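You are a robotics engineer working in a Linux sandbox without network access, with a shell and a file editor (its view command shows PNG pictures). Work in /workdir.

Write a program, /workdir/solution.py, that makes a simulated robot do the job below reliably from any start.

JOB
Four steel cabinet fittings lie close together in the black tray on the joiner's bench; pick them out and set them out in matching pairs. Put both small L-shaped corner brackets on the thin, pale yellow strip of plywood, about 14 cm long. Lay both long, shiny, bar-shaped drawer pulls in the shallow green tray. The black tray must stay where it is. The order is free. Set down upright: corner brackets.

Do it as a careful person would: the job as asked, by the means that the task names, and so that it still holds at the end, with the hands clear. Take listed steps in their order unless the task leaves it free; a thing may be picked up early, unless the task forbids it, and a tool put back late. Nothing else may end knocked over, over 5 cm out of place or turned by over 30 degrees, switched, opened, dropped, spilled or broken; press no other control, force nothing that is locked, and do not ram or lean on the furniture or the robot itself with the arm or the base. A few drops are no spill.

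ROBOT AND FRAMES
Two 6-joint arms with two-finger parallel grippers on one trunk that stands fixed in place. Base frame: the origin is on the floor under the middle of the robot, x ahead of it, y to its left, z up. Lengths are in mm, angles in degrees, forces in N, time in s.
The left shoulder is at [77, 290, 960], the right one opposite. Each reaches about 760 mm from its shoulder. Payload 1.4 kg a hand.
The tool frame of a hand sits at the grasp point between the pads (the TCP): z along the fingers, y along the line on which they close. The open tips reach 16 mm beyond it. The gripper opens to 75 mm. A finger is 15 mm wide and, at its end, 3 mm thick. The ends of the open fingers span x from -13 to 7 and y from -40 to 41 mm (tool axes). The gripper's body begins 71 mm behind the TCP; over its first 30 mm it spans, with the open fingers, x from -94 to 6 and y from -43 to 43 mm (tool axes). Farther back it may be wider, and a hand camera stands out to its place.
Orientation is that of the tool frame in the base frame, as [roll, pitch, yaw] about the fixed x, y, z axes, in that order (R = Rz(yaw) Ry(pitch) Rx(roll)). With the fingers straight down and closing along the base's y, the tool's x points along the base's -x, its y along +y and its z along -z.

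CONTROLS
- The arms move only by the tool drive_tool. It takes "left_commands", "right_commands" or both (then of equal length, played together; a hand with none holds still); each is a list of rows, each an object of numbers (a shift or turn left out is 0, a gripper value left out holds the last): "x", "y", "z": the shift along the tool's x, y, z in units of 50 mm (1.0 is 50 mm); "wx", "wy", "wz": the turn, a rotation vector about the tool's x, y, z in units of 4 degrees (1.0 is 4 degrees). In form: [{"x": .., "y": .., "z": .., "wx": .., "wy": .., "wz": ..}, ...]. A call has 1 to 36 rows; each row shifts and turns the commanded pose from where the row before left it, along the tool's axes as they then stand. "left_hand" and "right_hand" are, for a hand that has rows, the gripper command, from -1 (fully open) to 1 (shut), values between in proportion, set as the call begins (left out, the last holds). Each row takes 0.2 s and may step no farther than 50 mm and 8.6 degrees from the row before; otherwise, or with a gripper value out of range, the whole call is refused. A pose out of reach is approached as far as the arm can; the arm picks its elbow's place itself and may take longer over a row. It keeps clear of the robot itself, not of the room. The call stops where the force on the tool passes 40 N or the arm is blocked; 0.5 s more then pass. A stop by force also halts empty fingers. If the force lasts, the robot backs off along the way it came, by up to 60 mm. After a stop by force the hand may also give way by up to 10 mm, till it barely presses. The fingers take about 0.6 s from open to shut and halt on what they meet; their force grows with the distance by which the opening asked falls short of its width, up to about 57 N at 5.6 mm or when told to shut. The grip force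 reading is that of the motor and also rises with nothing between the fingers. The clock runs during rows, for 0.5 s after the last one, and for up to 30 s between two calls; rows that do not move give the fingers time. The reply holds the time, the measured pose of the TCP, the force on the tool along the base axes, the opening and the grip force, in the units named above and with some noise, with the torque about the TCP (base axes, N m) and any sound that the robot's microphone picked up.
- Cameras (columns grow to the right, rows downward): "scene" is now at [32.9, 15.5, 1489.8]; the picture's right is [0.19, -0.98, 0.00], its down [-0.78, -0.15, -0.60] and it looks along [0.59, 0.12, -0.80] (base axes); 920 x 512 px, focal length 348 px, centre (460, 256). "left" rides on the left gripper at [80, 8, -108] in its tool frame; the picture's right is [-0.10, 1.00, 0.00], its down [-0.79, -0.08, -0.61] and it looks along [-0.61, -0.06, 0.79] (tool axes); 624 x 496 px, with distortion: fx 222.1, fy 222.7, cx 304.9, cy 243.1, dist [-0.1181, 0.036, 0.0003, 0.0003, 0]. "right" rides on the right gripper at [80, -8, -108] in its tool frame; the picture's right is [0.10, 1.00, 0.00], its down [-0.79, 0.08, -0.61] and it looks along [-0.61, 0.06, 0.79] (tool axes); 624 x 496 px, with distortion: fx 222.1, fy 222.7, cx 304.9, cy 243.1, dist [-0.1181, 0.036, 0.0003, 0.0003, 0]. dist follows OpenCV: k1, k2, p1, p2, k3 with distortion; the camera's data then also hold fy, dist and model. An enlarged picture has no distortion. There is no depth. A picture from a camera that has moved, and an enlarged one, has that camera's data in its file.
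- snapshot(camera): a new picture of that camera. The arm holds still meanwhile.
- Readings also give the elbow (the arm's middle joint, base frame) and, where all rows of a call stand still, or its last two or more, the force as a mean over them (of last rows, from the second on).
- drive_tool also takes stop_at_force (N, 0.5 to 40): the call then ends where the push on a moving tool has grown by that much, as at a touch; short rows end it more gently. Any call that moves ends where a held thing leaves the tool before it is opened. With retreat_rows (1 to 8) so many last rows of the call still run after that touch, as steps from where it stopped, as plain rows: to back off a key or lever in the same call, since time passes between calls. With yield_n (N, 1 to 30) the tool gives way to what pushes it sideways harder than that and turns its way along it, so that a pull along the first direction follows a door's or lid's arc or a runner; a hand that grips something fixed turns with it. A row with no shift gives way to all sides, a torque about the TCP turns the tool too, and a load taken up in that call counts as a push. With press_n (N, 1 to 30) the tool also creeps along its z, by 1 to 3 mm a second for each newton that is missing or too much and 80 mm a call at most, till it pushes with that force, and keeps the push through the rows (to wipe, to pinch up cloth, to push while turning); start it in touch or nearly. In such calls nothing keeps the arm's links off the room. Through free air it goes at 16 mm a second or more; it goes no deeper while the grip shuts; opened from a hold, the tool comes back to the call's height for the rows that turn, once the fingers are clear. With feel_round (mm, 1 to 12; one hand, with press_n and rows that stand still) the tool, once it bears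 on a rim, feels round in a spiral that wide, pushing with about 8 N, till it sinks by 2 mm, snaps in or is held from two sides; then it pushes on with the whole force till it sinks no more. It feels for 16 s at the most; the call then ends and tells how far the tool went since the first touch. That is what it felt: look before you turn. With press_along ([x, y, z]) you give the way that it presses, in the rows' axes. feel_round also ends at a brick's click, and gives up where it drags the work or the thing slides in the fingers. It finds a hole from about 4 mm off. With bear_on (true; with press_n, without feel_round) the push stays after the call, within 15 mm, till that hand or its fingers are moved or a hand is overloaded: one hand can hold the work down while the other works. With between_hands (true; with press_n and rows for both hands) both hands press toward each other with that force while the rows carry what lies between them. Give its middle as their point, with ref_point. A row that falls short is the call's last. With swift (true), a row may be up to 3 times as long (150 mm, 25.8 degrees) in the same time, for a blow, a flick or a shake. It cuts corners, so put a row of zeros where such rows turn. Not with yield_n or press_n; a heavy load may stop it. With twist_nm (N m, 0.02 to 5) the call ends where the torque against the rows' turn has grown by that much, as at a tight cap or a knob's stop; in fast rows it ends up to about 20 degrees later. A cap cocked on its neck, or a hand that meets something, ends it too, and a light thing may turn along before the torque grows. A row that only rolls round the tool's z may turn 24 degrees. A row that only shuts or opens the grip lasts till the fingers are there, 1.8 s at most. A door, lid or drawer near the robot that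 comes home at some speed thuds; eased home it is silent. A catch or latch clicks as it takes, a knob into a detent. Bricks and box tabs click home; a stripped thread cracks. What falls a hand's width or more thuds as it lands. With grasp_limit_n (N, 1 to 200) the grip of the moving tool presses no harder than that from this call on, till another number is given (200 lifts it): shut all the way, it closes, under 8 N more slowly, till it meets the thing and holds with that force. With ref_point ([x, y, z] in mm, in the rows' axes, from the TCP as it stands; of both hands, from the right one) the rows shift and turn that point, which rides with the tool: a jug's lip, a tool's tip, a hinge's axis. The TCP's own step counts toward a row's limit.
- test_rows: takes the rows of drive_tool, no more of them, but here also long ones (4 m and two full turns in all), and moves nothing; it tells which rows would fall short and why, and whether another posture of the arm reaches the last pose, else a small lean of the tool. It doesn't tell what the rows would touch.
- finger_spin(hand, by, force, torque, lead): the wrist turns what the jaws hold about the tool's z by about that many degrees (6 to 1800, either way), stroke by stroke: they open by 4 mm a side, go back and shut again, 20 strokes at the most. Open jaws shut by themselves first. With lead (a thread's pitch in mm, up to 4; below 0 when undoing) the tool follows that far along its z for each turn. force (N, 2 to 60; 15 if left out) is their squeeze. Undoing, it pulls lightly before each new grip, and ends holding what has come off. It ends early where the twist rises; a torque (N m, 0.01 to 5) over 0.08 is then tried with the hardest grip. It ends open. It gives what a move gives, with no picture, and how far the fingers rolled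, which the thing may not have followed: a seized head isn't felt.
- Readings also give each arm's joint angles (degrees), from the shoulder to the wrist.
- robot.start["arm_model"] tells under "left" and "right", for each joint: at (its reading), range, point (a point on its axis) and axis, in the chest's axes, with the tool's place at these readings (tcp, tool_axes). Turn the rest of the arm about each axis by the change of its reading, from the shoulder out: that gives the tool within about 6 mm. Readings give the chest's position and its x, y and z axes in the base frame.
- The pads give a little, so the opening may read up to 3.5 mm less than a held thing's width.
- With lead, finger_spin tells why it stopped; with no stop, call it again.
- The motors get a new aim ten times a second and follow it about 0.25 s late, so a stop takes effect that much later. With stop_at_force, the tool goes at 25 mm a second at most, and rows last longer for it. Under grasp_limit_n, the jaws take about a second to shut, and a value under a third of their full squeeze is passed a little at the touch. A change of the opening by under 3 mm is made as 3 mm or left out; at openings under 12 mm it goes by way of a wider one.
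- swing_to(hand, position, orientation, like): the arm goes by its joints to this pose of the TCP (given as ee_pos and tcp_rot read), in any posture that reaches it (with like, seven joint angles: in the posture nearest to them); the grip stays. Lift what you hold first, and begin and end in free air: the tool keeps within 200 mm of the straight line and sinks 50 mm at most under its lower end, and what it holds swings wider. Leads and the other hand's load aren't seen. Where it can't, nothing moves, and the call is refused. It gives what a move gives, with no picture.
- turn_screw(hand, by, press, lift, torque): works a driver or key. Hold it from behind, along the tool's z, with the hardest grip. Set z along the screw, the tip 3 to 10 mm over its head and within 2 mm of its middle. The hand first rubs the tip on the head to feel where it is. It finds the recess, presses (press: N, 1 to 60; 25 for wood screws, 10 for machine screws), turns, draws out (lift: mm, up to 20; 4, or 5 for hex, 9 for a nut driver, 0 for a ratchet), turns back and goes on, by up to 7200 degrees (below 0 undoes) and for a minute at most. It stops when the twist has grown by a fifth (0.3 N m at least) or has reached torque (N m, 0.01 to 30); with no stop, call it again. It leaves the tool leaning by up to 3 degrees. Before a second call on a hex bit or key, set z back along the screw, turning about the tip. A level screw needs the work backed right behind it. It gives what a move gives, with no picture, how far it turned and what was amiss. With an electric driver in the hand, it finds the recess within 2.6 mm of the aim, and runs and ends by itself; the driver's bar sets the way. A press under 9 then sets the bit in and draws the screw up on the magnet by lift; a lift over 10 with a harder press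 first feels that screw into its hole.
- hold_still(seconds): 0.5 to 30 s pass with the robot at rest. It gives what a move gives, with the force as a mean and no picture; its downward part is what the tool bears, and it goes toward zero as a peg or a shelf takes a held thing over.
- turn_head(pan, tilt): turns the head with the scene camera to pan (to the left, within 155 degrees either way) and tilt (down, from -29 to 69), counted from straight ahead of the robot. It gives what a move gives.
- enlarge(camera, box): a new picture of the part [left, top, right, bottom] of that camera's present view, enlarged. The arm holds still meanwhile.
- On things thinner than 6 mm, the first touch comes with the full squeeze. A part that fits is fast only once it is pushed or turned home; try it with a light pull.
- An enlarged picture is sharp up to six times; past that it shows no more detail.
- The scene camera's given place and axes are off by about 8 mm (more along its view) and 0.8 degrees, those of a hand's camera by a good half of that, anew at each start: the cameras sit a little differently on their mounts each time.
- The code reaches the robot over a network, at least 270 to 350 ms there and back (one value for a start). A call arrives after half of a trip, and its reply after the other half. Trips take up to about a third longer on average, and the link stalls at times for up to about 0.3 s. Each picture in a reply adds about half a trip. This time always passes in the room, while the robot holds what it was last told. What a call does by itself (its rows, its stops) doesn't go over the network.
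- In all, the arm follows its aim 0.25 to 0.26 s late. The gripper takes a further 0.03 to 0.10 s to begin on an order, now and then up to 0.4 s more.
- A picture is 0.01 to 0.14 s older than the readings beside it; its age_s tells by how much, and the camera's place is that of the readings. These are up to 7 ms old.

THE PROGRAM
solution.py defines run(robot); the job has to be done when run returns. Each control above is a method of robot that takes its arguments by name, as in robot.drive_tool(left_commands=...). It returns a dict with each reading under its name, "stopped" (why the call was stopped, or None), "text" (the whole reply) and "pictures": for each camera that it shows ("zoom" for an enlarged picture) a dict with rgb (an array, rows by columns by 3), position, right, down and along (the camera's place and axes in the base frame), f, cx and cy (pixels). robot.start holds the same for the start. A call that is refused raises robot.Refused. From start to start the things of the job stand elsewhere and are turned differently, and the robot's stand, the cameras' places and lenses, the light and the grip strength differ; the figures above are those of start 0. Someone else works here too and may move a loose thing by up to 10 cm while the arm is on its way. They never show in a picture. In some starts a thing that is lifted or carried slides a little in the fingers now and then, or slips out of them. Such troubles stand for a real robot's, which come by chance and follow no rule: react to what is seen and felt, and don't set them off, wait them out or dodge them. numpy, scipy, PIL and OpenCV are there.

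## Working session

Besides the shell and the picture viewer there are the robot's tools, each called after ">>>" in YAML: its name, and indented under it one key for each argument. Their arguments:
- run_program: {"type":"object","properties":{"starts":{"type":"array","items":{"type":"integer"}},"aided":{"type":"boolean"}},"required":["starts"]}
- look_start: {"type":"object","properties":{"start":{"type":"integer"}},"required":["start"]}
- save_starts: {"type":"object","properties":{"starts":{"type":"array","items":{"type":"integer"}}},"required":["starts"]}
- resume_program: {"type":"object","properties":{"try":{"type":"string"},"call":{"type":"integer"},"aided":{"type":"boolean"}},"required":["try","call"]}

Start 0 reads:
time: 0.0
left_ee_pos: [308.1, 125.5, 1002.0]
left_tcp_rot: [-179.4, 0.0, 179.8]
left_contact_force: [-0.5, 0.6, -0.3]
left_wrist_torque: [-0.03, 0.0, -0.04]
left_grip_width: 75.0
left_grasp_force: 0.1
left_joint angles: [30.6, 15.0, 0.0, 82.5, 82.2, 89.5, 30.4]
left_elbow: [136.1, 255.1, 1215.1]
right_ee_pos: [303.3, -132.7, 1001.7]
right_tcp_rot: [180.0, -0.7, -179.7]
right_contact_force: [0.1, 0.1, 0.0]
right_wrist_torque: [0.01, 0.0, -0.03]
right_grip_width: 75.0
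right_grasp_force: 0.1
right_joint angles: [30.1, 14.1, 0.0, 83.9, 82.6, 89.7, 29.8]
right_elbow: [133.1, -258.2, 1216.0]
chest position: [-0.1, -0.0, 960.1]
chest axes: [[1.0, 0.0, 0.0], [0.0, 1.0, 0.0], [0.0, 0.0, 1.0]]
head pan, tilt: [11.1, 53.0]
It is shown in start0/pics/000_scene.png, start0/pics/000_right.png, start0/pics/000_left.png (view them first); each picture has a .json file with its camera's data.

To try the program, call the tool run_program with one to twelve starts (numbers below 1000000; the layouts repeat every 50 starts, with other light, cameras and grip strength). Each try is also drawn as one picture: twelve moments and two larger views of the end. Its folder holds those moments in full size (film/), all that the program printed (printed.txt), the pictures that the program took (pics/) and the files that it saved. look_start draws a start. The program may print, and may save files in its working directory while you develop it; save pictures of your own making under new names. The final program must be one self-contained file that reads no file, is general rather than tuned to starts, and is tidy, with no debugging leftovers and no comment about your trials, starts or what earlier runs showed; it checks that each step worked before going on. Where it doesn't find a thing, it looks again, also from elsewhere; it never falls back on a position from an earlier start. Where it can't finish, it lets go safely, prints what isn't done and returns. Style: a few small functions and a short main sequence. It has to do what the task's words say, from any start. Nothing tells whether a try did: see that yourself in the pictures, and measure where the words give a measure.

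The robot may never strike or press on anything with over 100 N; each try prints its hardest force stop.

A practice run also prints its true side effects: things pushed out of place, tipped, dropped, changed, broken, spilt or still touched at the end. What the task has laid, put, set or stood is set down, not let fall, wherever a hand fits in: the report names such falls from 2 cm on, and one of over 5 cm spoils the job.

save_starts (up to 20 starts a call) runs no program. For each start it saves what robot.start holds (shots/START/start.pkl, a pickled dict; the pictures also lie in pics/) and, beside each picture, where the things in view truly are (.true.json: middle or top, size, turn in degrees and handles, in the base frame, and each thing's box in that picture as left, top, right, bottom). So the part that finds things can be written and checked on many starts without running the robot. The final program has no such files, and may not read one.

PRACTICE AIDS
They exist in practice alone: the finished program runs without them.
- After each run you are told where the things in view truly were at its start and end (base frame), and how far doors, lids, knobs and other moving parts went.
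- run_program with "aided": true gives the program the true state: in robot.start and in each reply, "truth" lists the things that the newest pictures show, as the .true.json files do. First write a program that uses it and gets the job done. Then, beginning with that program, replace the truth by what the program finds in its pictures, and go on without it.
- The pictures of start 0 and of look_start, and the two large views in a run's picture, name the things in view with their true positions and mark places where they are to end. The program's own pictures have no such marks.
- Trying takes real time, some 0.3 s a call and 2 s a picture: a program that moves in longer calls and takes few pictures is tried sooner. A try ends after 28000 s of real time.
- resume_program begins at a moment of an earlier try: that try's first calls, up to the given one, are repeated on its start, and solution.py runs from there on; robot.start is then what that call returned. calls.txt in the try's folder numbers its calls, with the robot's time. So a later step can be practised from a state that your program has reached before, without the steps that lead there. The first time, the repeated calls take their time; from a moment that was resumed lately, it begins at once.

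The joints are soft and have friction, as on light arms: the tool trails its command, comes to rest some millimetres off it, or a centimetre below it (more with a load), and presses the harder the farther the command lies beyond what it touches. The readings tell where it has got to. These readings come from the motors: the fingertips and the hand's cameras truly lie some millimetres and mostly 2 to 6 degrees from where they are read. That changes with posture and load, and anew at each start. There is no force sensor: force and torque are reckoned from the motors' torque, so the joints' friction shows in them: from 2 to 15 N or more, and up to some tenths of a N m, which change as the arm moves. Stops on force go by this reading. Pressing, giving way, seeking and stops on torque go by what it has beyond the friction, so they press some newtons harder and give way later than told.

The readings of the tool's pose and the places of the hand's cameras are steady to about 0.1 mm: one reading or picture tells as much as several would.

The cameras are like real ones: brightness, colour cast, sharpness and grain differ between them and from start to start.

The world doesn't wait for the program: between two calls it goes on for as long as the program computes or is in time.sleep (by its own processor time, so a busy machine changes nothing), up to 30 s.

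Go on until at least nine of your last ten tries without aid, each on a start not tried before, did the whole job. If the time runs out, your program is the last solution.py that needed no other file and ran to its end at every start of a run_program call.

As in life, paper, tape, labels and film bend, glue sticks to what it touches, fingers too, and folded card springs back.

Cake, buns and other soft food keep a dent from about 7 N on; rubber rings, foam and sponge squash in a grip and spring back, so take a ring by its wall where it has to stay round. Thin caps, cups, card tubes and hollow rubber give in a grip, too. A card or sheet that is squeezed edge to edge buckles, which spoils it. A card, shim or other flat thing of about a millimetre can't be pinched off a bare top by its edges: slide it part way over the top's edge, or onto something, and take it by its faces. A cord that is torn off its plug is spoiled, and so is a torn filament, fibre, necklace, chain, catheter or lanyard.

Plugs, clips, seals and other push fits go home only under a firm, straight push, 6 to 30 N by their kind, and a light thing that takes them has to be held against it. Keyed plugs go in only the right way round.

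```bash
cd /workdir; ls -laR . | head -50; cat start0/pics/*.json; nproc; free -g; python3 -c "import cv2, scipy, numpy; print(cv2.__version__, scipy.__version__, numpy.__version__)"
```

```text
.:
total 16
drwxr-xr-x  4 agent agent 4096 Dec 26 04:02 .
drwxr-xr-x 22 root  root  4096 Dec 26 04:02 ..
drwxr-xr-x  2 agent agent 4096 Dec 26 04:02 pics
drwxr-xr-x  3 agent agent 4096 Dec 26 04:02 start0

./pics:
total 8
drwxr-xr-x 2 agent agent 4096 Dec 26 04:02 .
drwxr-xr-x 4 agent agent 4096 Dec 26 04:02 ..

./start0:
total 12
drwxr-xr-x 3 agent agent 4096 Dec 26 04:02 .
drwxr-xr-x 4 agent agent 4096 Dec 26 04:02 ..
drwxr-xr-x 2 agent agent 4096 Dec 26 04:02 pics

./start0/pics:
total 1424
drwxr-xr-x 2 agent agent   4096 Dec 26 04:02 .
drwxr-xr-x 3 agent agent   4096 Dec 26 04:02 ..
-rw-r--r-- 1 agent agent    275 Jan  1  1970 000_left.json
-rw-r--r-- 1 agent agent 480941 Jan  1  1970 000_left.png
-rw-r--r-- 1 agent agent    272 Jan  1  1970 000_right.json
-rw-r--r-- 1 agent agent 345982 Jan  1  1970 000_right.png
-rw-r--r-- 1 agent agent    194 Jan  1  1970 000_scene.json
-rw-r--r-- 1 agent agent 603212 Jan  1  1970 000_scene.png
{"position": [229.1, 134.5, 1109.5], "right": [0.1026, 0.9947, -0.0107], "down": [0.7867, -0.0745, 0.6128], "along": [0.6087, -0.0712, -0.7902], "f": 222.1, "cx": 304.9, "cy": 243.1, "fy": 222.7, "dist": [-0.1181, 0.036, 0.0003, 0.0003, 0], "model": "radial", "age_s": 0.014}{"position": [224.8, -140.0, 1110.9], "right": [-0.1019, 0.9948, 0.0008], "down": [0.7944, 0.0809, 0.602], "along": [0.5989, 0.062, -0.7984], "f": 222.1, "cx": 304.9, "cy": 243.1, "fy": 222.7, "dist": [-0.1181, 0.036, 0.0003, 0.0003, 0], "model": "radial", "age_s": 0.016}{"position": [32.9, 15.5, 1489.8], "right": [0.1931, -0.9812, 0.0], "down": [-0.7838, -0.1543, -0.6015], "along":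 [0.5902, 0.1162, -0.7989], "f": 348.3, "cx": 460.0, "cy": 256.0, "age_s": 0.018}2
               total        used        free      shared  buff/cache   available
Mem:               3           0           3           0           0           3
Swap:              0           0           0
4.12.0 1.16.1 2.3.5
```

View /workdir/start0/pics/000_scene.png

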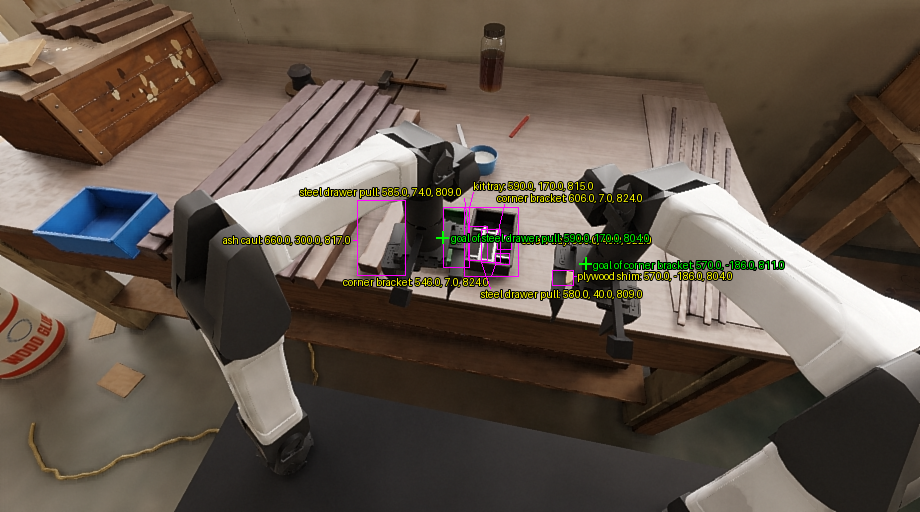

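View /workdir/start0/pics/000_right.png

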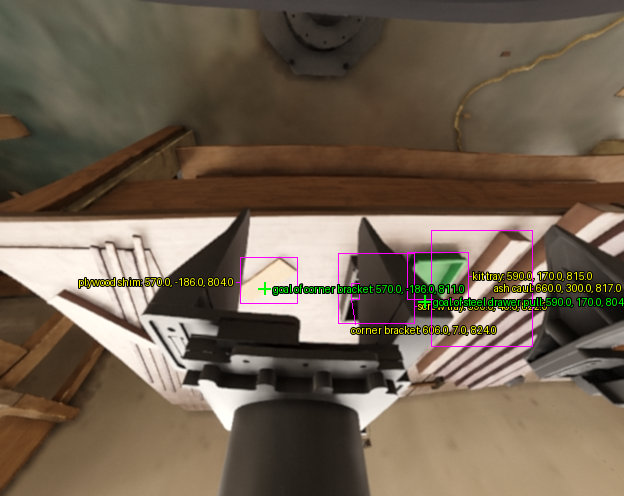

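View /workdir/start0/pics/000_left.png

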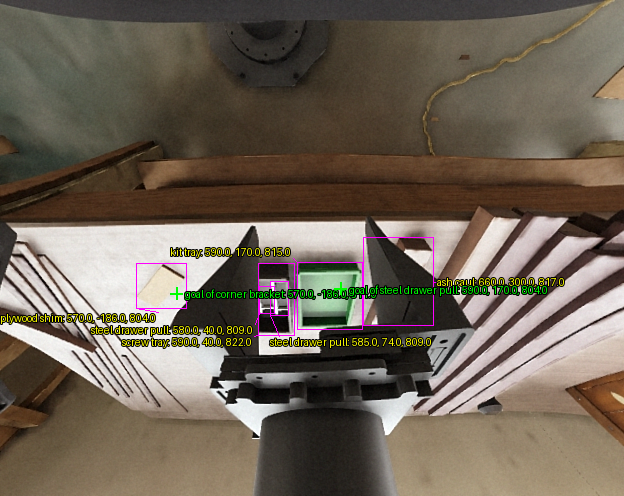

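>>> save_starts:
  starts: [0,1,2,3,4,5,6,7,8,9,10,11,12,13,14,15,16,17,18,19]

```text
shots/0: start.pkl, pics/000_scene.true.json, pics/000_right.true.json, pics/000_left.true.json
shots/1: start.pkl, pics/000_scene.true.json, pics/000_right.true.json, pics/000_left.true.json
shots/2: start.pkl, pics/000_scene.true.json, pics/000_right.true.json, pics/000_left.true.json
shots/3: start.pkl, pics/000_scene.true.json, pics/000_right.true.json, pics/000_left.true.json
shots/4: start.pkl, pics/000_scene.true.json, pics/000_right.true.json, pics/000_left.true.json
shots/5: start.pkl, pics/000_scene.true.json, pics/000_right.true.json, pics/000_left.true.json
shots/6: start.pkl, pics/000_scene.true.json, pics/000_right.true.json, pics/000_left.true.json
shots/7: start.pkl, pics/000_scene.true.json, pics/000_right.true.json, pics/000_left.true.json
shots/8: start.pkl, pics/000_scene.true.json, pics/000_right.true.json, pics/000_left.true.json
shots/9: start.pkl, pics/000_scene.true.json, pics/000_right.true.json, pics/000_left.true.json
shots/10: start.pkl, pics/000_scene.true.json, pics/000_right.true.json, pics/000_left.true.json
shots/11: start.pkl, pics/000_scene.true.json, pics/000_right.true.json, pics/000_left.true.json
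shots/12: start.pkl, pics/000_scene.true.json, pics/000_right.true.json, pics/000_left.true.json
shots/13: start.pkl, pics/000_scene.true.json, pics/000_right.true.json, pics/000_left.true.json
shots/14: start.pkl, pics/000_scene.true.json, pics/000_right.true.json, pics/000_left.true.json
shots/15: start.pkl, pics/000_scene.true.json, pics/000_right.true.json, pics/000_left.true.json
shots/16: start.pkl, pics/000_scene.true.json, pics/000_right.true.json, pics/000_left.true.json
shots/17: start.pkl, pics/000_scene.true.json, pics/000_right.true.json, pics/000_left.true.json
shots/18: start.pkl, pics/000_scene.true.json, pics/000_right.true.json, pics/000_left.true.json
shots/19: start.pkl, pics/000_scene.true.json, pics/000_right.true.json, pics/000_left.true.json
```

```bash
cd /workdir; ls shots/0 shots/0/pics; cat shots/0/pics/000_scene.true.json; echo; python3 -c "
import pickle
s=pickle.load(open('shots/0/start.pkl','rb'))
for k,v in s.items():
    if k=='pictures':
        for c,p in v.items(): print(c,{a:(b if a!='rgb' else b.shape) for a,b in p.items()})
    else: print(k,':',v)
"
```

```text
shots/0:
pics
start.pkl

shots/0/pics:
000_left.json
000_left.png
000_left.true.json
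000_right.json
000_right.png
000_right.true.json
000_scene.json
000_scene.png
000_scene.true.json
{"time_s": 0.0, "things": [{"name": "corner bracket", "centre": [546.0, 7.0, 824.0], "size": [40.0, 32.0, 40.0], "yaw": 0.0, "tilt": 0, "foot_top_z": [804.0, 844.0], "box": [495, 253, 509, 264]}, {"name": "plywood shim", "centre": [570.0, -186.0, 804.0], "size": [140.0, 50.0, 8.0], "yaw": 133.0, "tilt": 0, "foot_top_z": [800.0, 808.0], "box": [552, 270, 573, 285]}, {"name": "corner bracket", "centre": [606.0, 7.0, 824.0], "size": [40.0, 32.0, 40.0], "yaw": 0.0, "tilt": 0, "foot_top_z": [804.0, 844.0], "box": [497, 235, 511, 249]}, {"name": "steel drawer pull", "centre": [580.0, 40.0, 809.0], "size": [120.0, 34.0, 11.0], "yaw": 0.0, "tilt": 2, "foot_top_z": [803.0, 815.0], "box": [481, 229, 500, 262]}, {"name": "kit tray", "top": [590.0, 170.0, 804.0], "size": [154.0, 94.0], "yaw": 0.0}, {"name": "steel drawer pull", "centre": [585.0, 74.0, 809.0], "size": [120.0, 34.0, 11.0], "yaw": 0.0, "tilt": 1, "foot_top_z": [803.0, 815.0], "box": [468, 226, 487, 260]}, {"name": "kit tray", "centre": [590.0, 170.0, 815.0], "size": [170.0, 110.0, 30.0], "yaw": 0.0, "tilt": 0, "foot_top_z": [800.0, 830.0], "box": [443, 207, 469, 267]}, {"name": "screw tray", "centre": [590.0, 40.0, 822.0], "size": [170.0, 110.0, 45.0], "yaw": 0.0, "tilt": 0, "foot_top_z": [800.0, 845.0], "box": [464, 207, 518, 276]}, {"name": "ash caul", "centre": [660.0, 300.0, 817.0], "size": [420.0, 50.0, 35.0], "yaw": -5.0, "tilt": 0, "foot_top_z": [800.0, 835.0], "box": [357, 200, 405, 275]}]}
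stopped : None
text : time: 0.0
left_ee_pos: [308.1, 125.5, 1002.0]
left_tcp_rot: [-179.4, 0.0, 179.8]
left_contact_force: [-0.5, 0.6, -0.3]
left_wrist_torque: [-0.03, 0.0, -0.04]
left_grip_width: 75.0
left_grasp_force: 0.1
left_joint angles: [30.6, 15.0, 0.0, 82.5, 82.2, 89.5, 30.4]
left_elbow: [136.1, 255.1, 1215.1]
right_ee_pos: [303.3, -132.7, 1001.7]
right_tcp_rot: [180.0, -0.7, -179.7]
right_contact_force: [0.1, 0.1, 0.0]
right_wrist_torque: [0.01, 0.0, -0.03]
right_grip_width: 75.0
right_grasp_force: 0.1
right_joint angles: [30.1, 14.1, 0.0, 83.9, 82.6, 89.7, 29.8]
right_elbow: [133.1, -258.2, 1216.0]
chest position: [-0.1, -0.0, 960.1]
chest axes: [[1.0, 0.0, 0.0], [0.0, 1.0, 0.0], [0.0, 0.0, 1.0]]
head pan, tilt: [11.1, 53.0]
time : 0.0
left_ee_pos : [308.1, 125.5, 1002.0]
left_tcp_rot : [-179.4, 0.0, 179.8]
left_contact_force : [-0.5, 0.6, -0.3]
left_wrist_torque : [-0.03, 0.0, -0.04]
left_grip_width : 75.0
left_grasp_force : 0.1
left_joint angles : [30.6, 15.0, 0.0, 82.5, 82.2, 89.5, 30.4]
left_elbow : [136.1, 255.1, 1215.1]
right_ee_pos : [303.3, -132.7, 1001.7]
right_tcp_rot : [180.0, -0.7, -179.7]
right_contact_force : [0.1, 0.1, 0.0]
right_wrist_torque : [0.01, 0.0, -0.03]
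right_grip_width : 75.0
right_grasp_force : 0.1
right_joint angles : [30.1, 14.1, 0.0, 83.9, 82.6, 89.7, 29.8]
right_elbow : [133.1, -258.2, 1216.0]
chest position : [-0.1, -0.0, 960.1]
chest axes : [[1.0, 0.0, 0.0], [0.0, 1.0, 0.0], [0.0, 0.0, 1.0]]
head pan, tilt : [11.1, 53.0]
scene {'position': array([  32.9,   15.5, 1489.8]), 'right': array([ 0.1931, -0.9812,  0.    ]), 'down': array([-0.7838, -0.1543, -0.6015]), 'along': array([ 0.5902,  0.1162, -0.7989]), 'f': 348.3, 'cx': 460.0, 'cy': 256.0, 'age_s': 0.018, 'rgb': (512, 920, 3)}
right {'position': array([ 224.8, -140. , 1110.9]), 'right': array([-1.019e-01,  9.948e-01,  8.000e-04]), 'down': array([0.7944, 0.0809, 0.602 ]), 'along': array([ 0.5989,  0.062 , -0.7984]), 'f': 222.1, 'cx': 304.9, 'cy': 243.1, 'fy': 222.7, 'dist': array([-0.1181,  0.036 ,  0.0003,  0.0003,  0.    ]), 'model': 'radial', 'age_s': 0.016, 'rgb': (496, 624, 3)}
left {'position': array([ 229.1,  134.5, 1109.5]), 'right': array([ 0.1026,  0.9947, -0.0107]), 'down': array([ 0.7867, -0.0745,  0.6128]), 'along': array([ 0.6087, -0.0712, -0.7902]), 'f': 222.1, 'cx': 304.9, 'cy': 243.1, 'fy': 222.7, 'dist': array([-0.1181,  0.036 ,  0.0003,  0.0003,  0.    ]), 'model': 'radial', 'age_s': 0.014, 'rgb': (496, 624, 3)}
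arm_model : {'left': {'at': [30.63, 14.98, 0.0, 82.55, 82.16, 89.48, 30.4], 'range': [[-148.0, 173.0], [-88.0, 118.0], [0.0, 0.0], [2.0, 175.0], [-88.0, 88.0], [2.0, 178.0], [-118.0, 118.0]], 'point': [[60.0, 300.0, -40.9], [77.2, 289.8, 0.0], [77.2, 289.8, 0.0], [135.9, 255.0, 255.0], [351.7, 127.3, 282.4], [386.1, 107.0, 208.6], [352.1, 126.7, 173.1]], 'axis': [[0.0, 0.0, -1.0], [0.5094, 0.8605, 0.0], [0.0, 0.0, 0.0], [0.5094, 0.8605, 0.0], [0.5094, 0.8605, 0.0], [0.8605, -0.5094, 0.0053], [0.0001, 0.0105, 0.9999]], 'slides': [False, False, False, False, False, False, False], 'tcp': [308.1, 125.5, 42.1], 'tool_axes': [[-1.0, 0.004, 0.0], [0.004, 0.9999, -0.0105], [-0.0001, -0.0105, -0.9999]]}, 'right': {'at': [30.09, 14.06, 0.0, 83.93, 82.65, 89.67, 29.8], 'range': [[-148.0, 173.0], [-88.0, 118.0], [0.0, 0.0], [2.0, 175.0], [-88.0, 88.0], [2.0, 178.0], [-118.0, 118.0]], 'point': [[60.0, -300.0, -40.9], [77.3, -290.0, 0.0], [77.3, -290.0, 0.0], [132.8, -257.8, 256.1], [349.9, -132.0, 281.5], [383.4, -112.6, 207.1], [348.8, -132.4, 172.2]], 'axis': [[0.0, 0.0, 1.0], [-0.5013, 0.8653, 0.0], [0.0, 0.0, 0.0], [-0.5013, 0.8653, 0.0], [-0.5013, 0.8653, 0.0], [-0.8652, -0.5013, 0.011], [-0.0124, -0.0006, -0.9999]], 'slides': [False, False, False, False, False, False, False], 'tcp': [303.2, -132.7, 41.7], 'tool_axes': [[-0.9999, -0.005, 0.0124], [-0.0051, 1.0, -0.0005], [-0.0124, -0.0006, -0.9999]]}}
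```

```bash
cd /workdir; python3 -c "
import json,pickle
for i in range(20):
    s=pickle.load(open(f'shots/{i}/start.pkl','rb'))
    print('---',i, s['left_ee_pos'], s['right_ee_pos'], s.get('head pan, tilt'), s['pictures']['scene']['position'], s['pictures']['scene']['f'], s['pictures']['left']['f'])
    seen={}
    for c in ['scene','left','right']:
        t=json.load(open(f'shots/{i}/pics/000_{c}.true.json'))
        if isinstance(t,dict): t=t.get('things',t)
        for o in t:
            key=json.dumps({k:v for k,v in o.items() if k!='box'})
            seen[key]=1
    for k in sorted(seen): print(k)
" | head -150
```

```text
--- 0 [308.1, 125.5, 1002.0] [303.3, -132.7, 1001.7] [11.1, 53.0] [  32.9   15.5 1489.8] 348.3 222.1
{"name": "ash caul", "centre": [660.0, 300.0, 817.0], "size": [420.0, 50.0, 35.0], "yaw": -5.0, "tilt": 0, "foot_top_z": [800.0, 835.0]}
{"name": "corner bracket", "centre": [546.0, 7.0, 824.0], "size": [40.0, 32.0, 40.0], "yaw": 0.0, "tilt": 0, "foot_top_z": [804.0, 844.0]}
{"name": "corner bracket", "centre": [606.0, 7.0, 824.0], "size": [40.0, 32.0, 40.0], "yaw": 0.0, "tilt": 0, "foot_top_z": [804.0, 844.0]}
{"name": "kit tray", "centre": [590.0, 170.0, 815.0], "size": [170.0, 110.0, 30.0], "yaw": 0.0, "tilt": 0, "foot_top_z": [800.0, 830.0]}
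{"name": "kit tray", "top": [590.0, 170.0, 804.0], "size": [154.0, 94.0], "yaw": 0.0}
{"name": "plywood shim", "centre": [570.0, -186.0, 804.0], "size": [140.0, 50.0, 8.0], "yaw": 133.0, "tilt": 0, "foot_top_z": [800.0, 808.0]}
{"name": "screw tray", "centre": [590.0, 40.0, 822.0], "size": [170.0, 110.0, 45.0], "yaw": 0.0, "tilt": 0, "foot_top_z": [800.0, 845.0]}
{"name": "steel drawer pull", "centre": [580.0, 40.0, 809.0], "size": [120.0, 34.0, 11.0], "yaw": 0.0, "tilt": 2, "foot_top_z": [803.0, 815.0]}
{"name": "steel drawer pull", "centre": [585.0, 74.0, 809.0], "size": [120.0, 34.0, 11.0], "yaw": 0.0, "tilt": 1, "foot_top_z": [803.0, 815.0]}
--- 1 [262.4, 77.6, 1001.6] [301.7, -140.3, 1001.5] [-18.1, 64.3] [  16.8  -20.5 1475.3] 403.0 222.1
{"name": "ash caul", "centre": [610.0, 250.0, 817.0], "size": [420.0, 50.0, 35.0], "yaw": -5.0, "tilt": 0, "foot_top_z": [800.0, 835.0]}
{"name": "corner bracket", "centre": [496.0, -43.0, 824.0], "size": [40.0, 32.0, 40.0], "yaw": 0.0, "tilt": 0, "foot_top_z": [804.0, 844.0]}
{"name": "corner bracket", "centre": [556.0, -43.0, 824.0], "size": [40.0, 32.0, 40.0], "yaw": 0.0, "tilt": 0, "foot_top_z": [804.0, 844.0]}
{"name": "kit tray", "centre": [540.0, 120.0, 815.0], "size": [170.0, 110.0, 30.0], "yaw": 0.0, "tilt": 0, "foot_top_z": [800.0, 830.0]}
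{"name": "kit tray", "top": [540.0, 120.0, 804.0], "size": [154.0, 94.0], "yaw": 0.0}
{"name": "plywood shim", "centre": [520.0, -243.0, 804.0], "size": [140.0, 50.0, 8.0], "yaw": -151.0, "tilt": 0, "foot_top_z": [800.0, 808.0]}
{"name": "screw tray", "centre": [540.0, -10.0, 822.0], "size": [170.0, 110.0, 45.0], "yaw": 0.0, "tilt": 0, "foot_top_z": [800.0, 845.0]}
{"name": "steel drawer pull", "centre": [530.0, -10.0, 809.0], "size": [120.0, 34.0, 11.0], "yaw": 0.0, "tilt": 2, "foot_top_z": [803.0, 815.0]}
{"name": "steel drawer pull", "centre": [535.0, 24.0, 809.0], "size": [120.0, 34.0, 11.0], "yaw": 0.0, "tilt": 1, "foot_top_z": [803.0, 815.0]}
--- 2 [293.7, 156.3, 1001.4] [263.0, -76.9, 1000.9] [5.0, 46.1] [  41.3    7.7 1499.9] 380.7 222.1
{"name": "ash caul", "centre": [610.0, 300.0, 817.0], "size": [420.0, 50.0, 35.0], "yaw": -5.0, "tilt": 0, "foot_top_z": [800.0, 835.0]}
{"name": "corner bracket", "centre": [496.0, 7.0, 824.0], "size": [40.0, 32.0, 40.0], "yaw": 0.0, "tilt": 0, "foot_top_z": [804.0, 844.0]}
{"name": "corner bracket", "centre": [556.0, 7.0, 824.0], "size": [40.0, 32.0, 40.0], "yaw": 0.0, "tilt": 0, "foot_top_z": [804.0, 844.0]}
{"name": "kit tray", "centre": [510.0, 182.0, 815.0], "size": [170.0, 110.0, 30.0], "yaw": -2.0, "tilt": 0, "foot_top_z": [800.0, 830.0]}
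{"name": "kit tray", "top": [510.0, 182.0, 804.0], "size": [154.0, 94.0], "yaw": -2.0}
{"name": "plywood shim", "centre": [488.0, -102.0, 804.0], "size": [140.0, 50.0, 8.0], "yaw": -48.0, "tilt": 0, "foot_top_z": [800.0, 808.0]}
{"name": "screw tray", "centre": [540.0, 40.0, 822.0], "size": [170.0, 110.0, 45.0], "yaw": 0.0, "tilt": 0, "foot_top_z": [800.0, 845.0]}
{"name": "steel drawer pull", "centre": [530.0, 40.0, 809.0], "size": [120.0, 34.0, 11.0], "yaw": 0.0, "tilt": 2, "foot_top_z": [803.0, 815.0]}
{"name": "steel drawer pull", "centre": [535.0, 74.0, 809.0], "size": [120.0, 34.0, 11.0], "yaw": 0.0, "tilt": 1, "foot_top_z": [803.0, 815.0]}
--- 3 [306.2, 128.3, 1001.9] [256.8, -94.4, 1001.2] [-14.3, 48.1] [  37.1  -21.2 1496.9] 339.6 222.1
{"name": "ash caul", "centre": [610.0, 300.0, 817.0], "size": [420.0, 50.0, 35.0], "yaw": -5.0, "tilt": 0, "foot_top_z": [800.0, 835.0]}
{"name": "corner bracket", "centre": [496.0, 7.0, 824.0], "size": [40.0, 32.0, 40.0], "yaw": 0.0, "tilt": 0, "foot_top_z": [804.0, 844.0]}
{"name": "corner bracket", "centre": [556.0, 7.0, 824.0], "size": [40.0, 32.0, 40.0], "yaw": 0.0, "tilt": 0, "foot_top_z": [804.0, 844.0]}
{"name": "kit tray", "centre": [499.0, 173.0, 815.0], "size": [170.0, 110.0, 30.0], "yaw": -177.0, "tilt": 0, "foot_top_z": [800.0, 830.0]}
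{"name": "kit tray", "top": [499.0, 173.0, 804.0], "size": [154.0, 94.0], "yaw": -177.0}
{"name": "plywood shim", "centre": [446.0, -83.0, 804.0], "size": [140.0, 50.0, 8.0], "yaw": -176.0, "tilt": 0, "foot_top_z": [800.0, 808.0]}
{"name": "screw tray", "centre": [540.0, 40.0, 822.0], "size": [170.0, 110.0, 45.0], "yaw": 0.0, "tilt": 0, "foot_top_z": [800.0, 845.0]}
{"name": "steel drawer pull", "centre": [530.0, 40.0, 809.0], "size": [120.0, 34.0, 11.0], "yaw": 0.0, "tilt": 2, "foot_top_z": [803.0, 815.0]}
{"name": "steel drawer pull", "centre": [535.0, 74.0, 809.0], "size": [120.0, 34.0, 11.0], "yaw": 0.0, "tilt": 1, "foot_top_z": [803.0, 815.0]}
--- 4 [324.3, 224.9, 1001.3] [269.1, -37.1, 1001.6] [-14.9, 49.8] [  35.   -21.6 1494.3] 373.4 222.1
{"name": "ash caul", "centre": [560.0, 350.0, 817.0], "size": [420.0, 50.0, 35.0], "yaw": -5.0, "tilt": 0, "foot_top_z": [800.0, 835.0]}
{"name": "bed slat", "centre": [655.0, 470.0, 820.0], "size": [740.0, 56.0, 40.0], "yaw": -4.0, "tilt": 0, "foot_top_z": [800.0, 840.0]}
{"name": "corner bracket", "centre": [446.0, 57.0, 824.0], "size": [40.0, 32.0, 40.0], "yaw": 0.0, "tilt": 0, "foot_top_z": [804.0, 844.0]}
{"name": "corner bracket", "centre": [506.0, 57.0, 824.0], "size": [40.0, 32.0, 40.0], "yaw": 0.0, "tilt": 0, "foot_top_z": [804.0, 844.0]}
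{"name": "kit tray", "centre": [494.0, 238.0, 815.0], "size": [170.0, 110.0, 30.0], "yaw": 0.0, "tilt": 0, "foot_top_z": [800.0, 830.0]}
{"name": "kit tray", "top": [494.0, 238.0, 804.0], "size": [154.0, 94.0], "yaw": 0.0}
{"name": "plywood shim", "centre": [413.0, -72.0, 804.0], "size": [140.0, 50.0, 8.0], "yaw": 159.0, "tilt": 0, "foot_top_z": [800.0, 808.0]}
{"name": "screw tray", "centre": [490.0, 90.0, 822.0], "size": [170.0, 110.0, 45.0], "yaw": 0.0, "tilt": 0, "foot_top_z": [800.0, 845.0]}
{"name": "steel drawer pull", "centre": [480.0, 90.0, 809.0], "size": [120.0, 34.0, 11.0], "yaw": 0.0, "tilt": 2, "foot_top_z": [803.0, 815.0]}
{"name": "steel drawer pull", "centre": [485.0, 124.0, 809.0], "size": [120.0, 34.0, 11.0], "yaw": 0.0, "tilt": 1, "foot_top_z": [803.0, 815.0]}
--- 5 [293.0, 159.1, 1001.5] [307.9, -124.2, 1001.1] [-19.2, 59.5] [  22.5  -23.9 1481.2] 389.9 222.1
{"name": "ash caul", "centre": [610.0, 300.0, 817.0], "size": [420.0, 50.0, 35.0], "yaw": -5.0, "tilt": 0, "foot_top_z": [800.0, 835.0]}
{"name": "corner bracket", "centre": [496.0, 7.0, 824.0], "size": [40.0, 32.0, 40.0], "yaw": 0.0, "tilt": 0, "foot_top_z": [804.0, 844.0]}
{"name": "corner bracket", "centre": [556.0, 7.0, 824.0], "size": [40.0, 32.0, 40.0], "yaw": 0.0, "tilt": 0, "foot_top_z": [804.0, 844.0]}
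{"name": "kit tray", "centre": [513.0, 181.0, 815.0], "size": [170.0, 110.0, 30.0], "yaw": -179.0, "tilt": 0, "foot_top_z": [800.0, 830.0]}
{"name": "kit tray", "top": [513.0, 181.0, 804.0], "size": [154.0, 94.0], "yaw": -179.0}
{"name": "plywood shim", "centre": [483.0, -210.0, 804.0], "size": [140.0, 50.0, 8.0], "yaw": 12.0, "tilt": 0, "foot_top_z": [800.0, 808.0]}
{"name": "screw tray", "centre": [540.0, 40.0, 822.0], "size": [170.0, 110.0, 45.0], "yaw": 0.0, "tilt": 0, "foot_top_z": [800.0, 845.0]}
{"name": "steel drawer pull", "centre": [530.0, 40.0, 809.0], "size": [120.0, 34.0, 11.0], "yaw": 0.0, "tilt": 2, "foot_top_z": [803.0, 815.0]}
{"name": "steel drawer pull", "centre": [535.0, 74.0, 809.0], "size": [120.0, 34.0, 11.0], "yaw": 0.0, "tilt": 1, "foot_top_z": [803.0, 815.0]}
--- 6 [297.1, 156.0, 1027.7] [266.9, -60.2, 1001.4] [11.1, 43.0] [  42.8   17.4 1504.7] 320.1 222.1
{"name": "ash caul", "centre": [610.0, 350.0, 817.0], "size": [420.0, 50.0, 35.0], "yaw": -5.0, "tilt": 0, "foot_top_z": [800.0, 835.0]}
{"name": "corner bracket", "centre": [496.0, 57.0, 824.0], "size": [40.0, 32.0, 40.0], "yaw": 0.0, "tilt": 0, "foot_top_z": [804.0, 844.0]}
{"name": "corner bracket", "centre": [556.0, 57.0, 824.0], "size": [40.0, 32.0, 40.0], "yaw": 0.0, "tilt": 0, "foot_top_z": [804.0, 844.0]}
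{"name": "kit tray", "centre": [504.0, 225.0, 815.0], "size": [170.0, 110.0, 30.0], "yaw": 174.0, "tilt": 0, "foot_top_z": [800.0, 830.0]}
{"name": "kit tray", "top": [504.0, 225.0, 804.0], "size": [154.0, 94.0], "yaw": 174.0}
{"name": "plywood shim", "centre": [503.0, -141.0, 804.0], "size": [140.0, 50.0, 8.0], "yaw": 126.0, "tilt": 0, "foot_top_z": [800.0, 808.0]}
{"name": "screw tray", "centre": [540.0, 90.0, 822.0], "size": [170.0, 110.0, 45.0], "yaw": 0.0, "tilt": 0, "foot_top_z": [800.0, 845.0]}
{"name": "steel drawer pull", "centre": [530.0, 90.0, 809.0], "size": [120.0, 34.0, 11.0], "yaw": 0.0, "tilt": 2, "foot_top_z": [803.0, 815.0]}
{"name": "steel drawer pull", "centre": [535.0, 124.0, 809.0], "size": [120.0, 34.0, 11.0], "yaw": 0.0, "tilt": 1, "foot_top_z": [803.0, 815.0]}
--- 7 [287.2, 172.7, 1001.5] [307.5, -140.1, 1004.6] [14.7, 58.9] [  24.9   18.6 1481.9] 319.1 222.1
{"name": "ash caul", "centre": [610.0, 300.0, 817.0], "size": [420.0, 50.0, 35.0], "yaw": -5.0, "tilt": 0, "foot_top_z": [800.0, 835.0]}
{"name": "corner bracket", "centre": [496.0, 7.0, 824.0], "size": [40.0, 32.0, 40.0], "yaw": 0.0, "tilt": 0, "foot_top_z": [804.0, 844.0]}
{"name": "corner bracket", "centre": [556.0, 7.0, 824.0], "size": [40.0, 32.0, 40.0], "yaw": 0.0, "tilt": 0, "foot_top_z": [804.0, 844.0]}
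{"name": "kit tray", "centre": [540.0, 170.0, 815.0], "size": [170.0, 110.0, 30.0], "yaw": 0.0, "tilt": 0, "foot_top_z": [800.0, 830.0]}
{"name": "kit tray", "top": [540.0, 170.0, 804.0], "size": [154.0, 94.0], "yaw": 0.0}
{"name": "plywood shim", "centre": [546.0, -150.0, 804.0], "size": [140.0, 50.0, 8.0], "yaw": -3.0, "tilt": 0, "foot_top_z": [800.0, 808.0]}
{"name": "screw tray", "centre": [540.0, 40.0, 822.0], "size": [170.0, 110.0, 45.0], "yaw": 0.0, "tilt": 0, "foot_top_z": [800.0, 845.0]}
{"name": "steel drawer pull", "centre": [530.0, 40.0, 809.0], "size": [120.0, 34.0, 11.0], "yaw": 0.0, "tilt": 2, "foot_top_z": [803.0, 815.0]}
{"name": "steel drawer pull", "centre": [535.0, 74.0, 809.0], "size": [120.0, 34.0, 11.0], "yaw": 0.0, "tilt": 1, "foot_top_z": [803.0, 815.0]}
--- 8 [281.1, 179.3, 1000.4] [267.6, -58.1, 1001.9] [22.8, 51.5] [  29.7   31.8 1491.9] 381.2 222.1
{"name": "ash caul", "centre": [610.0, 350.0, 817.0], "size": [420.0, 50.0, 35.0], "yaw": -5.0, "tilt": 0, "foot_top_z": [800.0, 835.0]}
{"name": "corner bracket", "centre": [496.0, 57.0, 824.0], "size": [40.0, 32.0, 40.0], "yaw": 0.0, "tilt": 0, "foot_top_z": [804.0, 844.0]}
{"name": "corner bracket", "centre": [556.0, 57.0, 824.0], "size": [40.0, 32.0, 40.0], "yaw": 0.0, "tilt": 0, "foot_top_z": [804.0, 844.0]}
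{"name": "kit tray", "centre": [540.0, 220.0, 815.0], "size": [170.0, 110.0, 30.0], "yaw": 0.0, "tilt": 0, "foot_top_z": [800.0, 830.0]}
{"name": "kit tray", "top": [540.0, 220.0, 804.0], "size": [154.0, 94.0], "yaw": 0.0}
{"name": "plywood shim", "centre": [509.0, -83.0, 804.0], "size": [140.0, 50.0, 8.0], "yaw": 112.0, "tilt": 0, "foot_top_z": [800.0, 808.0]}
{"name": "screw tray", "centre": [540.0, 90.0, 822.0], "size": [170.0, 110.0, 45.0], "yaw": 0.0, "tilt": 0, "foot_top_z": [800.0, 845.0]}
{"name": "steel drawer pull", "centre": [530.0, 90.0, 809.0], "size": [120.0, 34.0, 11.0], "yaw": 0.0, "tilt": 2, "foot_top_z": [803.0, 815.0]}
{"name": "steel drawer pull", "centre": [535.0, 124.0, 809.0], "size": [120.0, 34.0, 11.0], "yaw": 0.0, "tilt": 1, "foot_top_z": [803.0, 815.0]}
--- 9 [308.3, 124.4, 1002.1] [256.2, -96.5, 1025.0] [19.3, 59.4] [  22.6   24.  1481.2] 344.9 222.1
{"name": "ash caul", "centre": [610.0, 300.0, 817.0], "size": [420.0, 50.0, 35.0], "yaw": -5.0, "tilt": 0, "foot_top_z": [800.0, 835.0]}
{"name": "corner bracket", "centre": [496.0, 7.0, 824.0], "size": [40.0, 32.0, 40.0], "yaw": 0.0, "tilt": 0, "foot_top_z": [804.0, 844.0]}
{"name": "corner bracket", "centre": [556.0, 7.0, 824.0], "size": [40.0, 32.0, 40.0], "yaw": 0.0, "tilt": 0, "foot_top_z": [804.0, 844.0]}
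{"name": "kit tray", "centre": [540.0, 170.0, 815.0], "size": [170.0, 110.0, 30.0], "yaw": 0.0, "tilt": 0, "foot_top_z": [800.0, 830.0]}
{"name": "kit tray", "top": [540.0, 170.0, 804.0], "size": [154.0, 94.0], "yaw": 0.0}
{"name": "plywood shim", "centre": [561.0, -199.0, 804.0], "size": [140.0, 50.0, 8.0], "yaw": -94.0, "tilt": 0, "foot_top_z": [800.0, 808.0]}
{"name": "screw tray", "centre": [540.0, 40.0, 822.0], "size": [170.0, 110.0, 45.0], "yaw": 0.0, "tilt": 0, "foot_top_z": [800.0, 845.0]}
{"name": "steel drawer pull", "centre": [530.0, 40.0, 809.0], "size": [120.0, 34.0, 11.0], "yaw": 0.0, "tilt": 2, "foot_top_z": [803.0, 815.0]}
{"name": "steel drawer pull", "centre": [535.0, 74.0, 809.0], "size": [120.0, 34.0, 11.0], "yaw": 0.0, "tilt": 1, "foot_top_z": [803.0, 815.0]}
--- 10 [286.3, 170.5, 1000.9] [261.2, -81.3, 1001.2] [16.8, 57.4] [  26.1   21.7 1483.9] 410.4 222.1
{"name": "ash caul", "centre": [560.0, 300.0, 817.0], "size": [420.0, 50.0, 35.0], "yaw": -5.0, "tilt": 0, "foot_top_z": [800.0, 835.0]}
{"name": "corner bracket", "centre": [446.0, 7.0, 824.0], "size": [40.0, 32.0, 40.0], "yaw": 0.0, "tilt": 0, "foot_top_z": [804.0, 844.0]}
{"name": "corner bracket", "centre": [506.0, 7.0, 824.0], "size": [40.0, 32.0, 40.0], "yaw": 0.0, "tilt": 0, "foot_top_z": [804.0, 844.0]}
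{"name": "kit tray", "centre": [545.0, 178.0, 815.0], "size": [170.0, 110.0, 30.0], "yaw": -2.0, "tilt": 0, "foot_top_z": [800.0, 830.0]}
{"name": "kit tray", "top": [545.0, 178.0, 804.0], "size": [154.0, 94.0], "yaw": -2.0}
{"name": "plywood shim", "centre": [488.0, -165.0, 804.0], "size": [140.0, 50.0, 8.0], "yaw": -22.0, "tilt": 0, "foot_top_z": [800.0, 808.0]}
{"name": "screw tray", "centre": [490.0, 40.0, 822.0], "size": [170.0, 110.0, 45.0], "yaw": 0.0, "tilt": 0, "foot_top_z": [800.0, 845.0]}
{"name": "steel drawer pull", "centre": [480.0, 40.0, 809.0], "size": [120.0, 34.0, 11.0], "yaw": 0.0, "tilt": 2, "foot_top_z": [803.0, 815.0]}
{"name": "steel drawer pull", "centre": [485.0, 74.0, 809.0], "size": [120.0, 34.0, 11.0], "yaw": 0.0, "tilt": 1, "foot_top_z": [803.0, 815.0]}
--- 11 [310.5, 121.1, 1001.7] [299.9, -144.0, 1001.4] [0.3, 61.3] [2.4100e+01 4.0000e-01 1.4788e+03] 396.5 222.1
{"name": "ash caul", "centre": [660.0, 300.0, 817.0], "size": [420.0, 50.0, 35.0], "yaw": -5.0, "tilt": 0, "foot_top_z": [800.0, 835.0]}
{"name": "corner bracket", "centre": [546.0, 7.0, 824.0], "size": [40.0, 32.0, 40.0], "yaw": 0.0, "tilt": 0, "foot_top_z": [804.0, 844.0]}
{"name": "corner bracket", "centre": [606.0, 7.0, 824.0], "size": [40.0, 32.0, 40.0], "yaw": 0.0, "tilt": 0, "foot_top_z": [804.0, 844.0]}
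{"name": "kit tray", "centre": [590.0, 170.0, 815.0], "size": [170.0, 110.0, 30.0], "yaw": 0.0, "tilt": 0, "foot_top_z": [800.0, 830.0]}
{"name": "kit tray", "top": [590.0, 170.0, 804.0], "size": [154.0, 94.0], "yaw": 0.0}
{"name": "plywood shim", "centre": [521.0, -206.0, 804.0], "size": [140.0, 50.0, 8.0], "yaw": 121.0, "tilt": 0, "foot_top_z": [800.0, 808.0]}
{"name": "screw tray", "centre": [590.0, 40.0, 822.0], "size": [170.0, 110.0, 45.0], "yaw": 0.0, "tilt": 0, "foot_top_z": [800.0, 845.0]}
{"name": "steel drawer pull", "centre": [580.0, 40.0, 809.0], "size": [120.0, 34.0, 11.0], "yaw": 0.0, "tilt": 2, "foot_top_z": [803.0, 815.0]}
{"name": "steel drawer pull", "centre": [585.0, 74.0, 809.0], "size": [120.0, 34.0, 11.0], "yaw": 0.0, "tilt": 1, "foot_top_z": [803.0, 815.0]}
--- 12 [293.2, 161.8, 1026.6] [306.6, -134.3, 1001.5] [-14.9, 54.4] [  30.1  -20.3 1487.8] 337.4 222.1
{"name": "ash caul", "centre": [560.0, 300.0, 817.0], "size": [420.0, 50.0, 35.0], "yaw": -5.0, "tilt": 0, "foot_top_z": [800.0, 835.0]}
{"name": "corner bracket", "centre": [446.0, 7.0, 824.0], "size": [40.0, 32.0, 40.0], "yaw": 0.0, "tilt": 0, "foot_top_z": [804.0, 844.0]}
{"name": "corner bracket", "centre": [506.0, 7.0, 824.0], "size": [40.0, 32.0, 40.0], "yaw": 0.0, "tilt": 0, "foot_top_z": [804.0, 844.0]}
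{"name": "kit tray", "centre": [490.0, 170.0, 815.0], "size": [170.0, 110.0, 30.0], "yaw": 0.0, "tilt": 0, "foot_top_z": [800.0, 830.0]}
{"name": "kit tray", "top": [490.0, 170.0, 804.0], "size": [154.0, 94.0], "yaw": 0.0}
{"name": "plywood shim", "centre": [499.0, -106.0, 804.0], "size": [140.0, 50.0, 8.0], "yaw": -84.0, "tilt": 0, "foot_top_z": [800.0, 808.0]}
{"name": "screw tray", "centre": [490.0, 40.0, 822.0], "size": [170.0, 110.0, 45.0], "yaw": 0.0, "tilt": 0, "foot_top_z": [800.0, 845.0]}
{"name": "steel drawer pull", "centre": [480.0, 40.0, 809.0], "size": [120.0, 34.0, 11.0], "yaw": 0.0, "tilt": 2, "foot_top_z": [803.0, 815.0]}
{"name": "steel drawer pull", "centre": [485.0, 74.0, 809.0], "size": [120.0, 34.0, 11.0], "yaw": 0.0, "tilt": 1, "foot_top_z": [803.0, 815.0]}
--- 13 [257.5, 93.3, 1001.4] [307.1, -126.8, 1001.6] [12.8, 61.2] [  22.5   15.5 1479. ] 389.2 222.1
{"name": "ash caul", "centre": [560.0, 250.0, 817.0], "size": [420.0, 50.0, 35.0], "yaw": -5.0, "tilt": 0, "foot_top_z": [800.0, 835.0]}
{"name": "corner bracket", "centre": [446.0, -43.0, 824.0], "size": [40.0, 32.0, 40.0], "yaw": 0.0, "tilt": 0, "foot_top_z": [804.0, 844.0]}
{"name": "corner bracket", "centre": [506.0, -43.0, 824.0], "size": [40.0, 32.0, 40.0], "yaw": 0.0, "tilt": 0, "foot_top_z": [804.0, 844.0]}
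{"name": "kit tray", "centre": [498.0, 126.0, 815.0], "size": [170.0, 110.0, 30.0], "yaw": 1.0, "tilt": 0, "foot_top_z": [800.0, 830.0]}
{"name": "kit tray", "top": [498.0, 126.0, 804.0], "size": [154.0, 94.0], "yaw": 1.0}
{"name": "plywood shim", "centre": [391.0, -168.0, 804.0], "size": [140.0, 50.0, 8.0], "yaw": 102.0, "tilt": 0, "foot_top_z": [800.0, 808.0]}
{"name": "screw tray", "centre": [490.0, -10.0, 822.0], "size": [170.0, 110.0, 45.0], "yaw": 0.0, "tilt": 0, "foot_top_z": [800.0, 845.0]}
{"name": "steel drawer pull", "centre": [480.0, -10.0, 809.0], "size": [120.0, 34.0, 11.0], "yaw": 0.0, "tilt": 2, "foot_top_z": [803.0, 815.0]}
{"name": "steel drawer pull", "centre": [485.0, 24.0, 809.0], "size": [120.0, 34.0, 11.0], "yaw": 0.0, "tilt": 1, "foot_top_z": [803.0, 815.0]}
--- 14 [291.2, 163.2, 1001.2] [255.7, -97.5, 1000.9] [14.1, 48.4] [  36.8   20.8 1496.5] 412.5 222.1
{"name": "ash caul", "centre": [610.0, 300.0, 817.0], "size": [420.0, 50.0, 35.0], "yaw": -5.0, "tilt": 0, "foot_top_z": [800.0, 835.0]}
{"name": "corner bracket", "centre": [496.0, 7.0, 824.0], "size": [40.0, 32.0, 40.0], "yaw": 0.0, "tilt": 0, "foot_top_z": [804.0, 844.0]}
{"name": "corner bracket", "centre": [556.0, 7.0, 824.0], "size": [40.0, 32.0, 40.0], "yaw": 0.0, "tilt": 0, "foot_top_z": [804.0, 844.0]}
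{"name": "kit tray", "centre": [540.0, 170.0, 815.0], "size": [170.0, 110.0, 30.0], "yaw": 0.0, "tilt": 0, "foot_top_z": [800.0, 830.0]}
{"name": "kit tray", "top": [540.0, 170.0, 804.0], "size": [154.0, 94.0], "yaw": 0.0}
{"name": "plywood shim", "centre": [522.0, -144.0, 804.0], "size": [140.0, 50.0, 8.0], "yaw": -17.0, "tilt": 0, "foot_top_z": [800.0, 808.0]}
{"name": "screw tray", "centre": [540.0, 40.0, 822.0], "size": [170.0, 110.0, 45.0], "yaw": 0.0, "tilt": 0, "foot_top_z": [800.0, 845.0]}
{"name": "steel drawer pull", "centre": [530.0, 40.0, 809.0], "size": [120.0, 34.0, 11.0], "yaw": 0.0, "tilt": 2, "foot_top_z": [803.0, 815.0]}Exception ignored on flushing sys.stdout:
BrokenPipeError: [Errno 32] Broken pipe
```

>>> save_starts:
  starts: [20,21,22,23,24,25,26,27,28,29,30,31,32,33,34,35,36,37,38,39]

```text
shots/20: start.pkl, pics/000_scene.true.json, pics/000_right.true.json, pics/000_left.true.json
shots/21: start.pkl, pics/000_scene.true.json, pics/000_right.true.json, pics/000_left.true.json
shots/22: start.pkl, pics/000_scene.true.json, pics/000_right.true.json, pics/000_left.true.json
shots/23: start.pkl, pics/000_scene.true.json, pics/000_right.true.json, pics/000_left.true.json
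shots/24: start.pkl, pics/000_scene.true.json, pics/000_right.true.json, pics/000_left.true.json
shots/25: start.pkl, pics/000_scene.true.json, pics/000_right.true.json, pics/000_left.true.json
shots/26: start.pkl, pics/000_scene.true.json, pics/000_right.true.json, pics/000_left.true.json
shots/27: start.pkl, pics/000_scene.true.json, pics/000_right.true.json, pics/000_left.true.json
shots/28: start.pkl, pics/000_scene.true.json, pics/000_right.true.json, pics/000_left.true.json
shots/29: start.pkl, pics/000_scene.true.json, pics/000_right.true.json, pics/000_left.true.json
shots/30: start.pkl, pics/000_scene.true.json, pics/000_right.true.json, pics/000_left.true.json
shots/31: start.pkl, pics/000_scene.true.json, pics/000_right.true.json, pics/000_left.true.json
shots/32: start.pkl, pics/000_scene.true.json, pics/000_right.true.json, pics/000_left.true.json
shots/33: start.pkl, pics/000_scene.true.json, pics/000_right.true.json, pics/000_left.true.json
shots/34: start.pkl, pics/000_scene.true.json, pics/000_right.true.json, pics/000_left.true.json
shots/35: start.pkl, pics/000_scene.true.json, pics/000_right.true.json, pics/000_left.true.json
shots/36: start.pkl, pics/000_scene.true.json, pics/000_right.true.json, pics/000_left.true.json
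shots/37: start.pkl, pics/000_scene.true.json, pics/000_right.true.json, pics/000_left.true.json
shots/38: start.pkl, pics/000_scene.true.json, pics/000_right.true.json, pics/000_left.true.json
shots/39: start.pkl, pics/000_scene.true.json, pics/000_right.true.json, pics/000_left.true.json
```

>>> save_starts:
  starts: [40,41,42,43,44,45,46,47,48,49]

```text
shots/40: start.pkl, pics/000_scene.true.json, pics/000_right.true.json, pics/000_left.true.json
shots/41: start.pkl, pics/000_scene.true.json, pics/000_right.true.json, pics/000_left.true.json
shots/42: start.pkl, pics/000_scene.true.json, pics/000_right.true.json, pics/000_left.true.json
shots/43: start.pkl, pics/000_scene.true.json, pics/000_right.true.json, pics/000_left.true.json
shots/44: start.pkl, pics/000_scene.true.json, pics/000_right.true.json, pics/000_left.true.json
shots/45: start.pkl, pics/000_scene.true.json, pics/000_right.true.json, pics/000_left.true.json
shots/46: start.pkl, pics/000_scene.true.json, pics/000_right.true.json, pics/000_left.true.json
shots/47: start.pkl, pics/000_scene.true.json, pics/000_right.true.json, pics/000_left.true.json
shots/48: start.pkl, pics/000_scene.true.json, pics/000_right.true.json, pics/000_left.true.json
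shots/49: start.pkl, pics/000_scene.true.json, pics/000_right.true.json, pics/000_left.true.json
```

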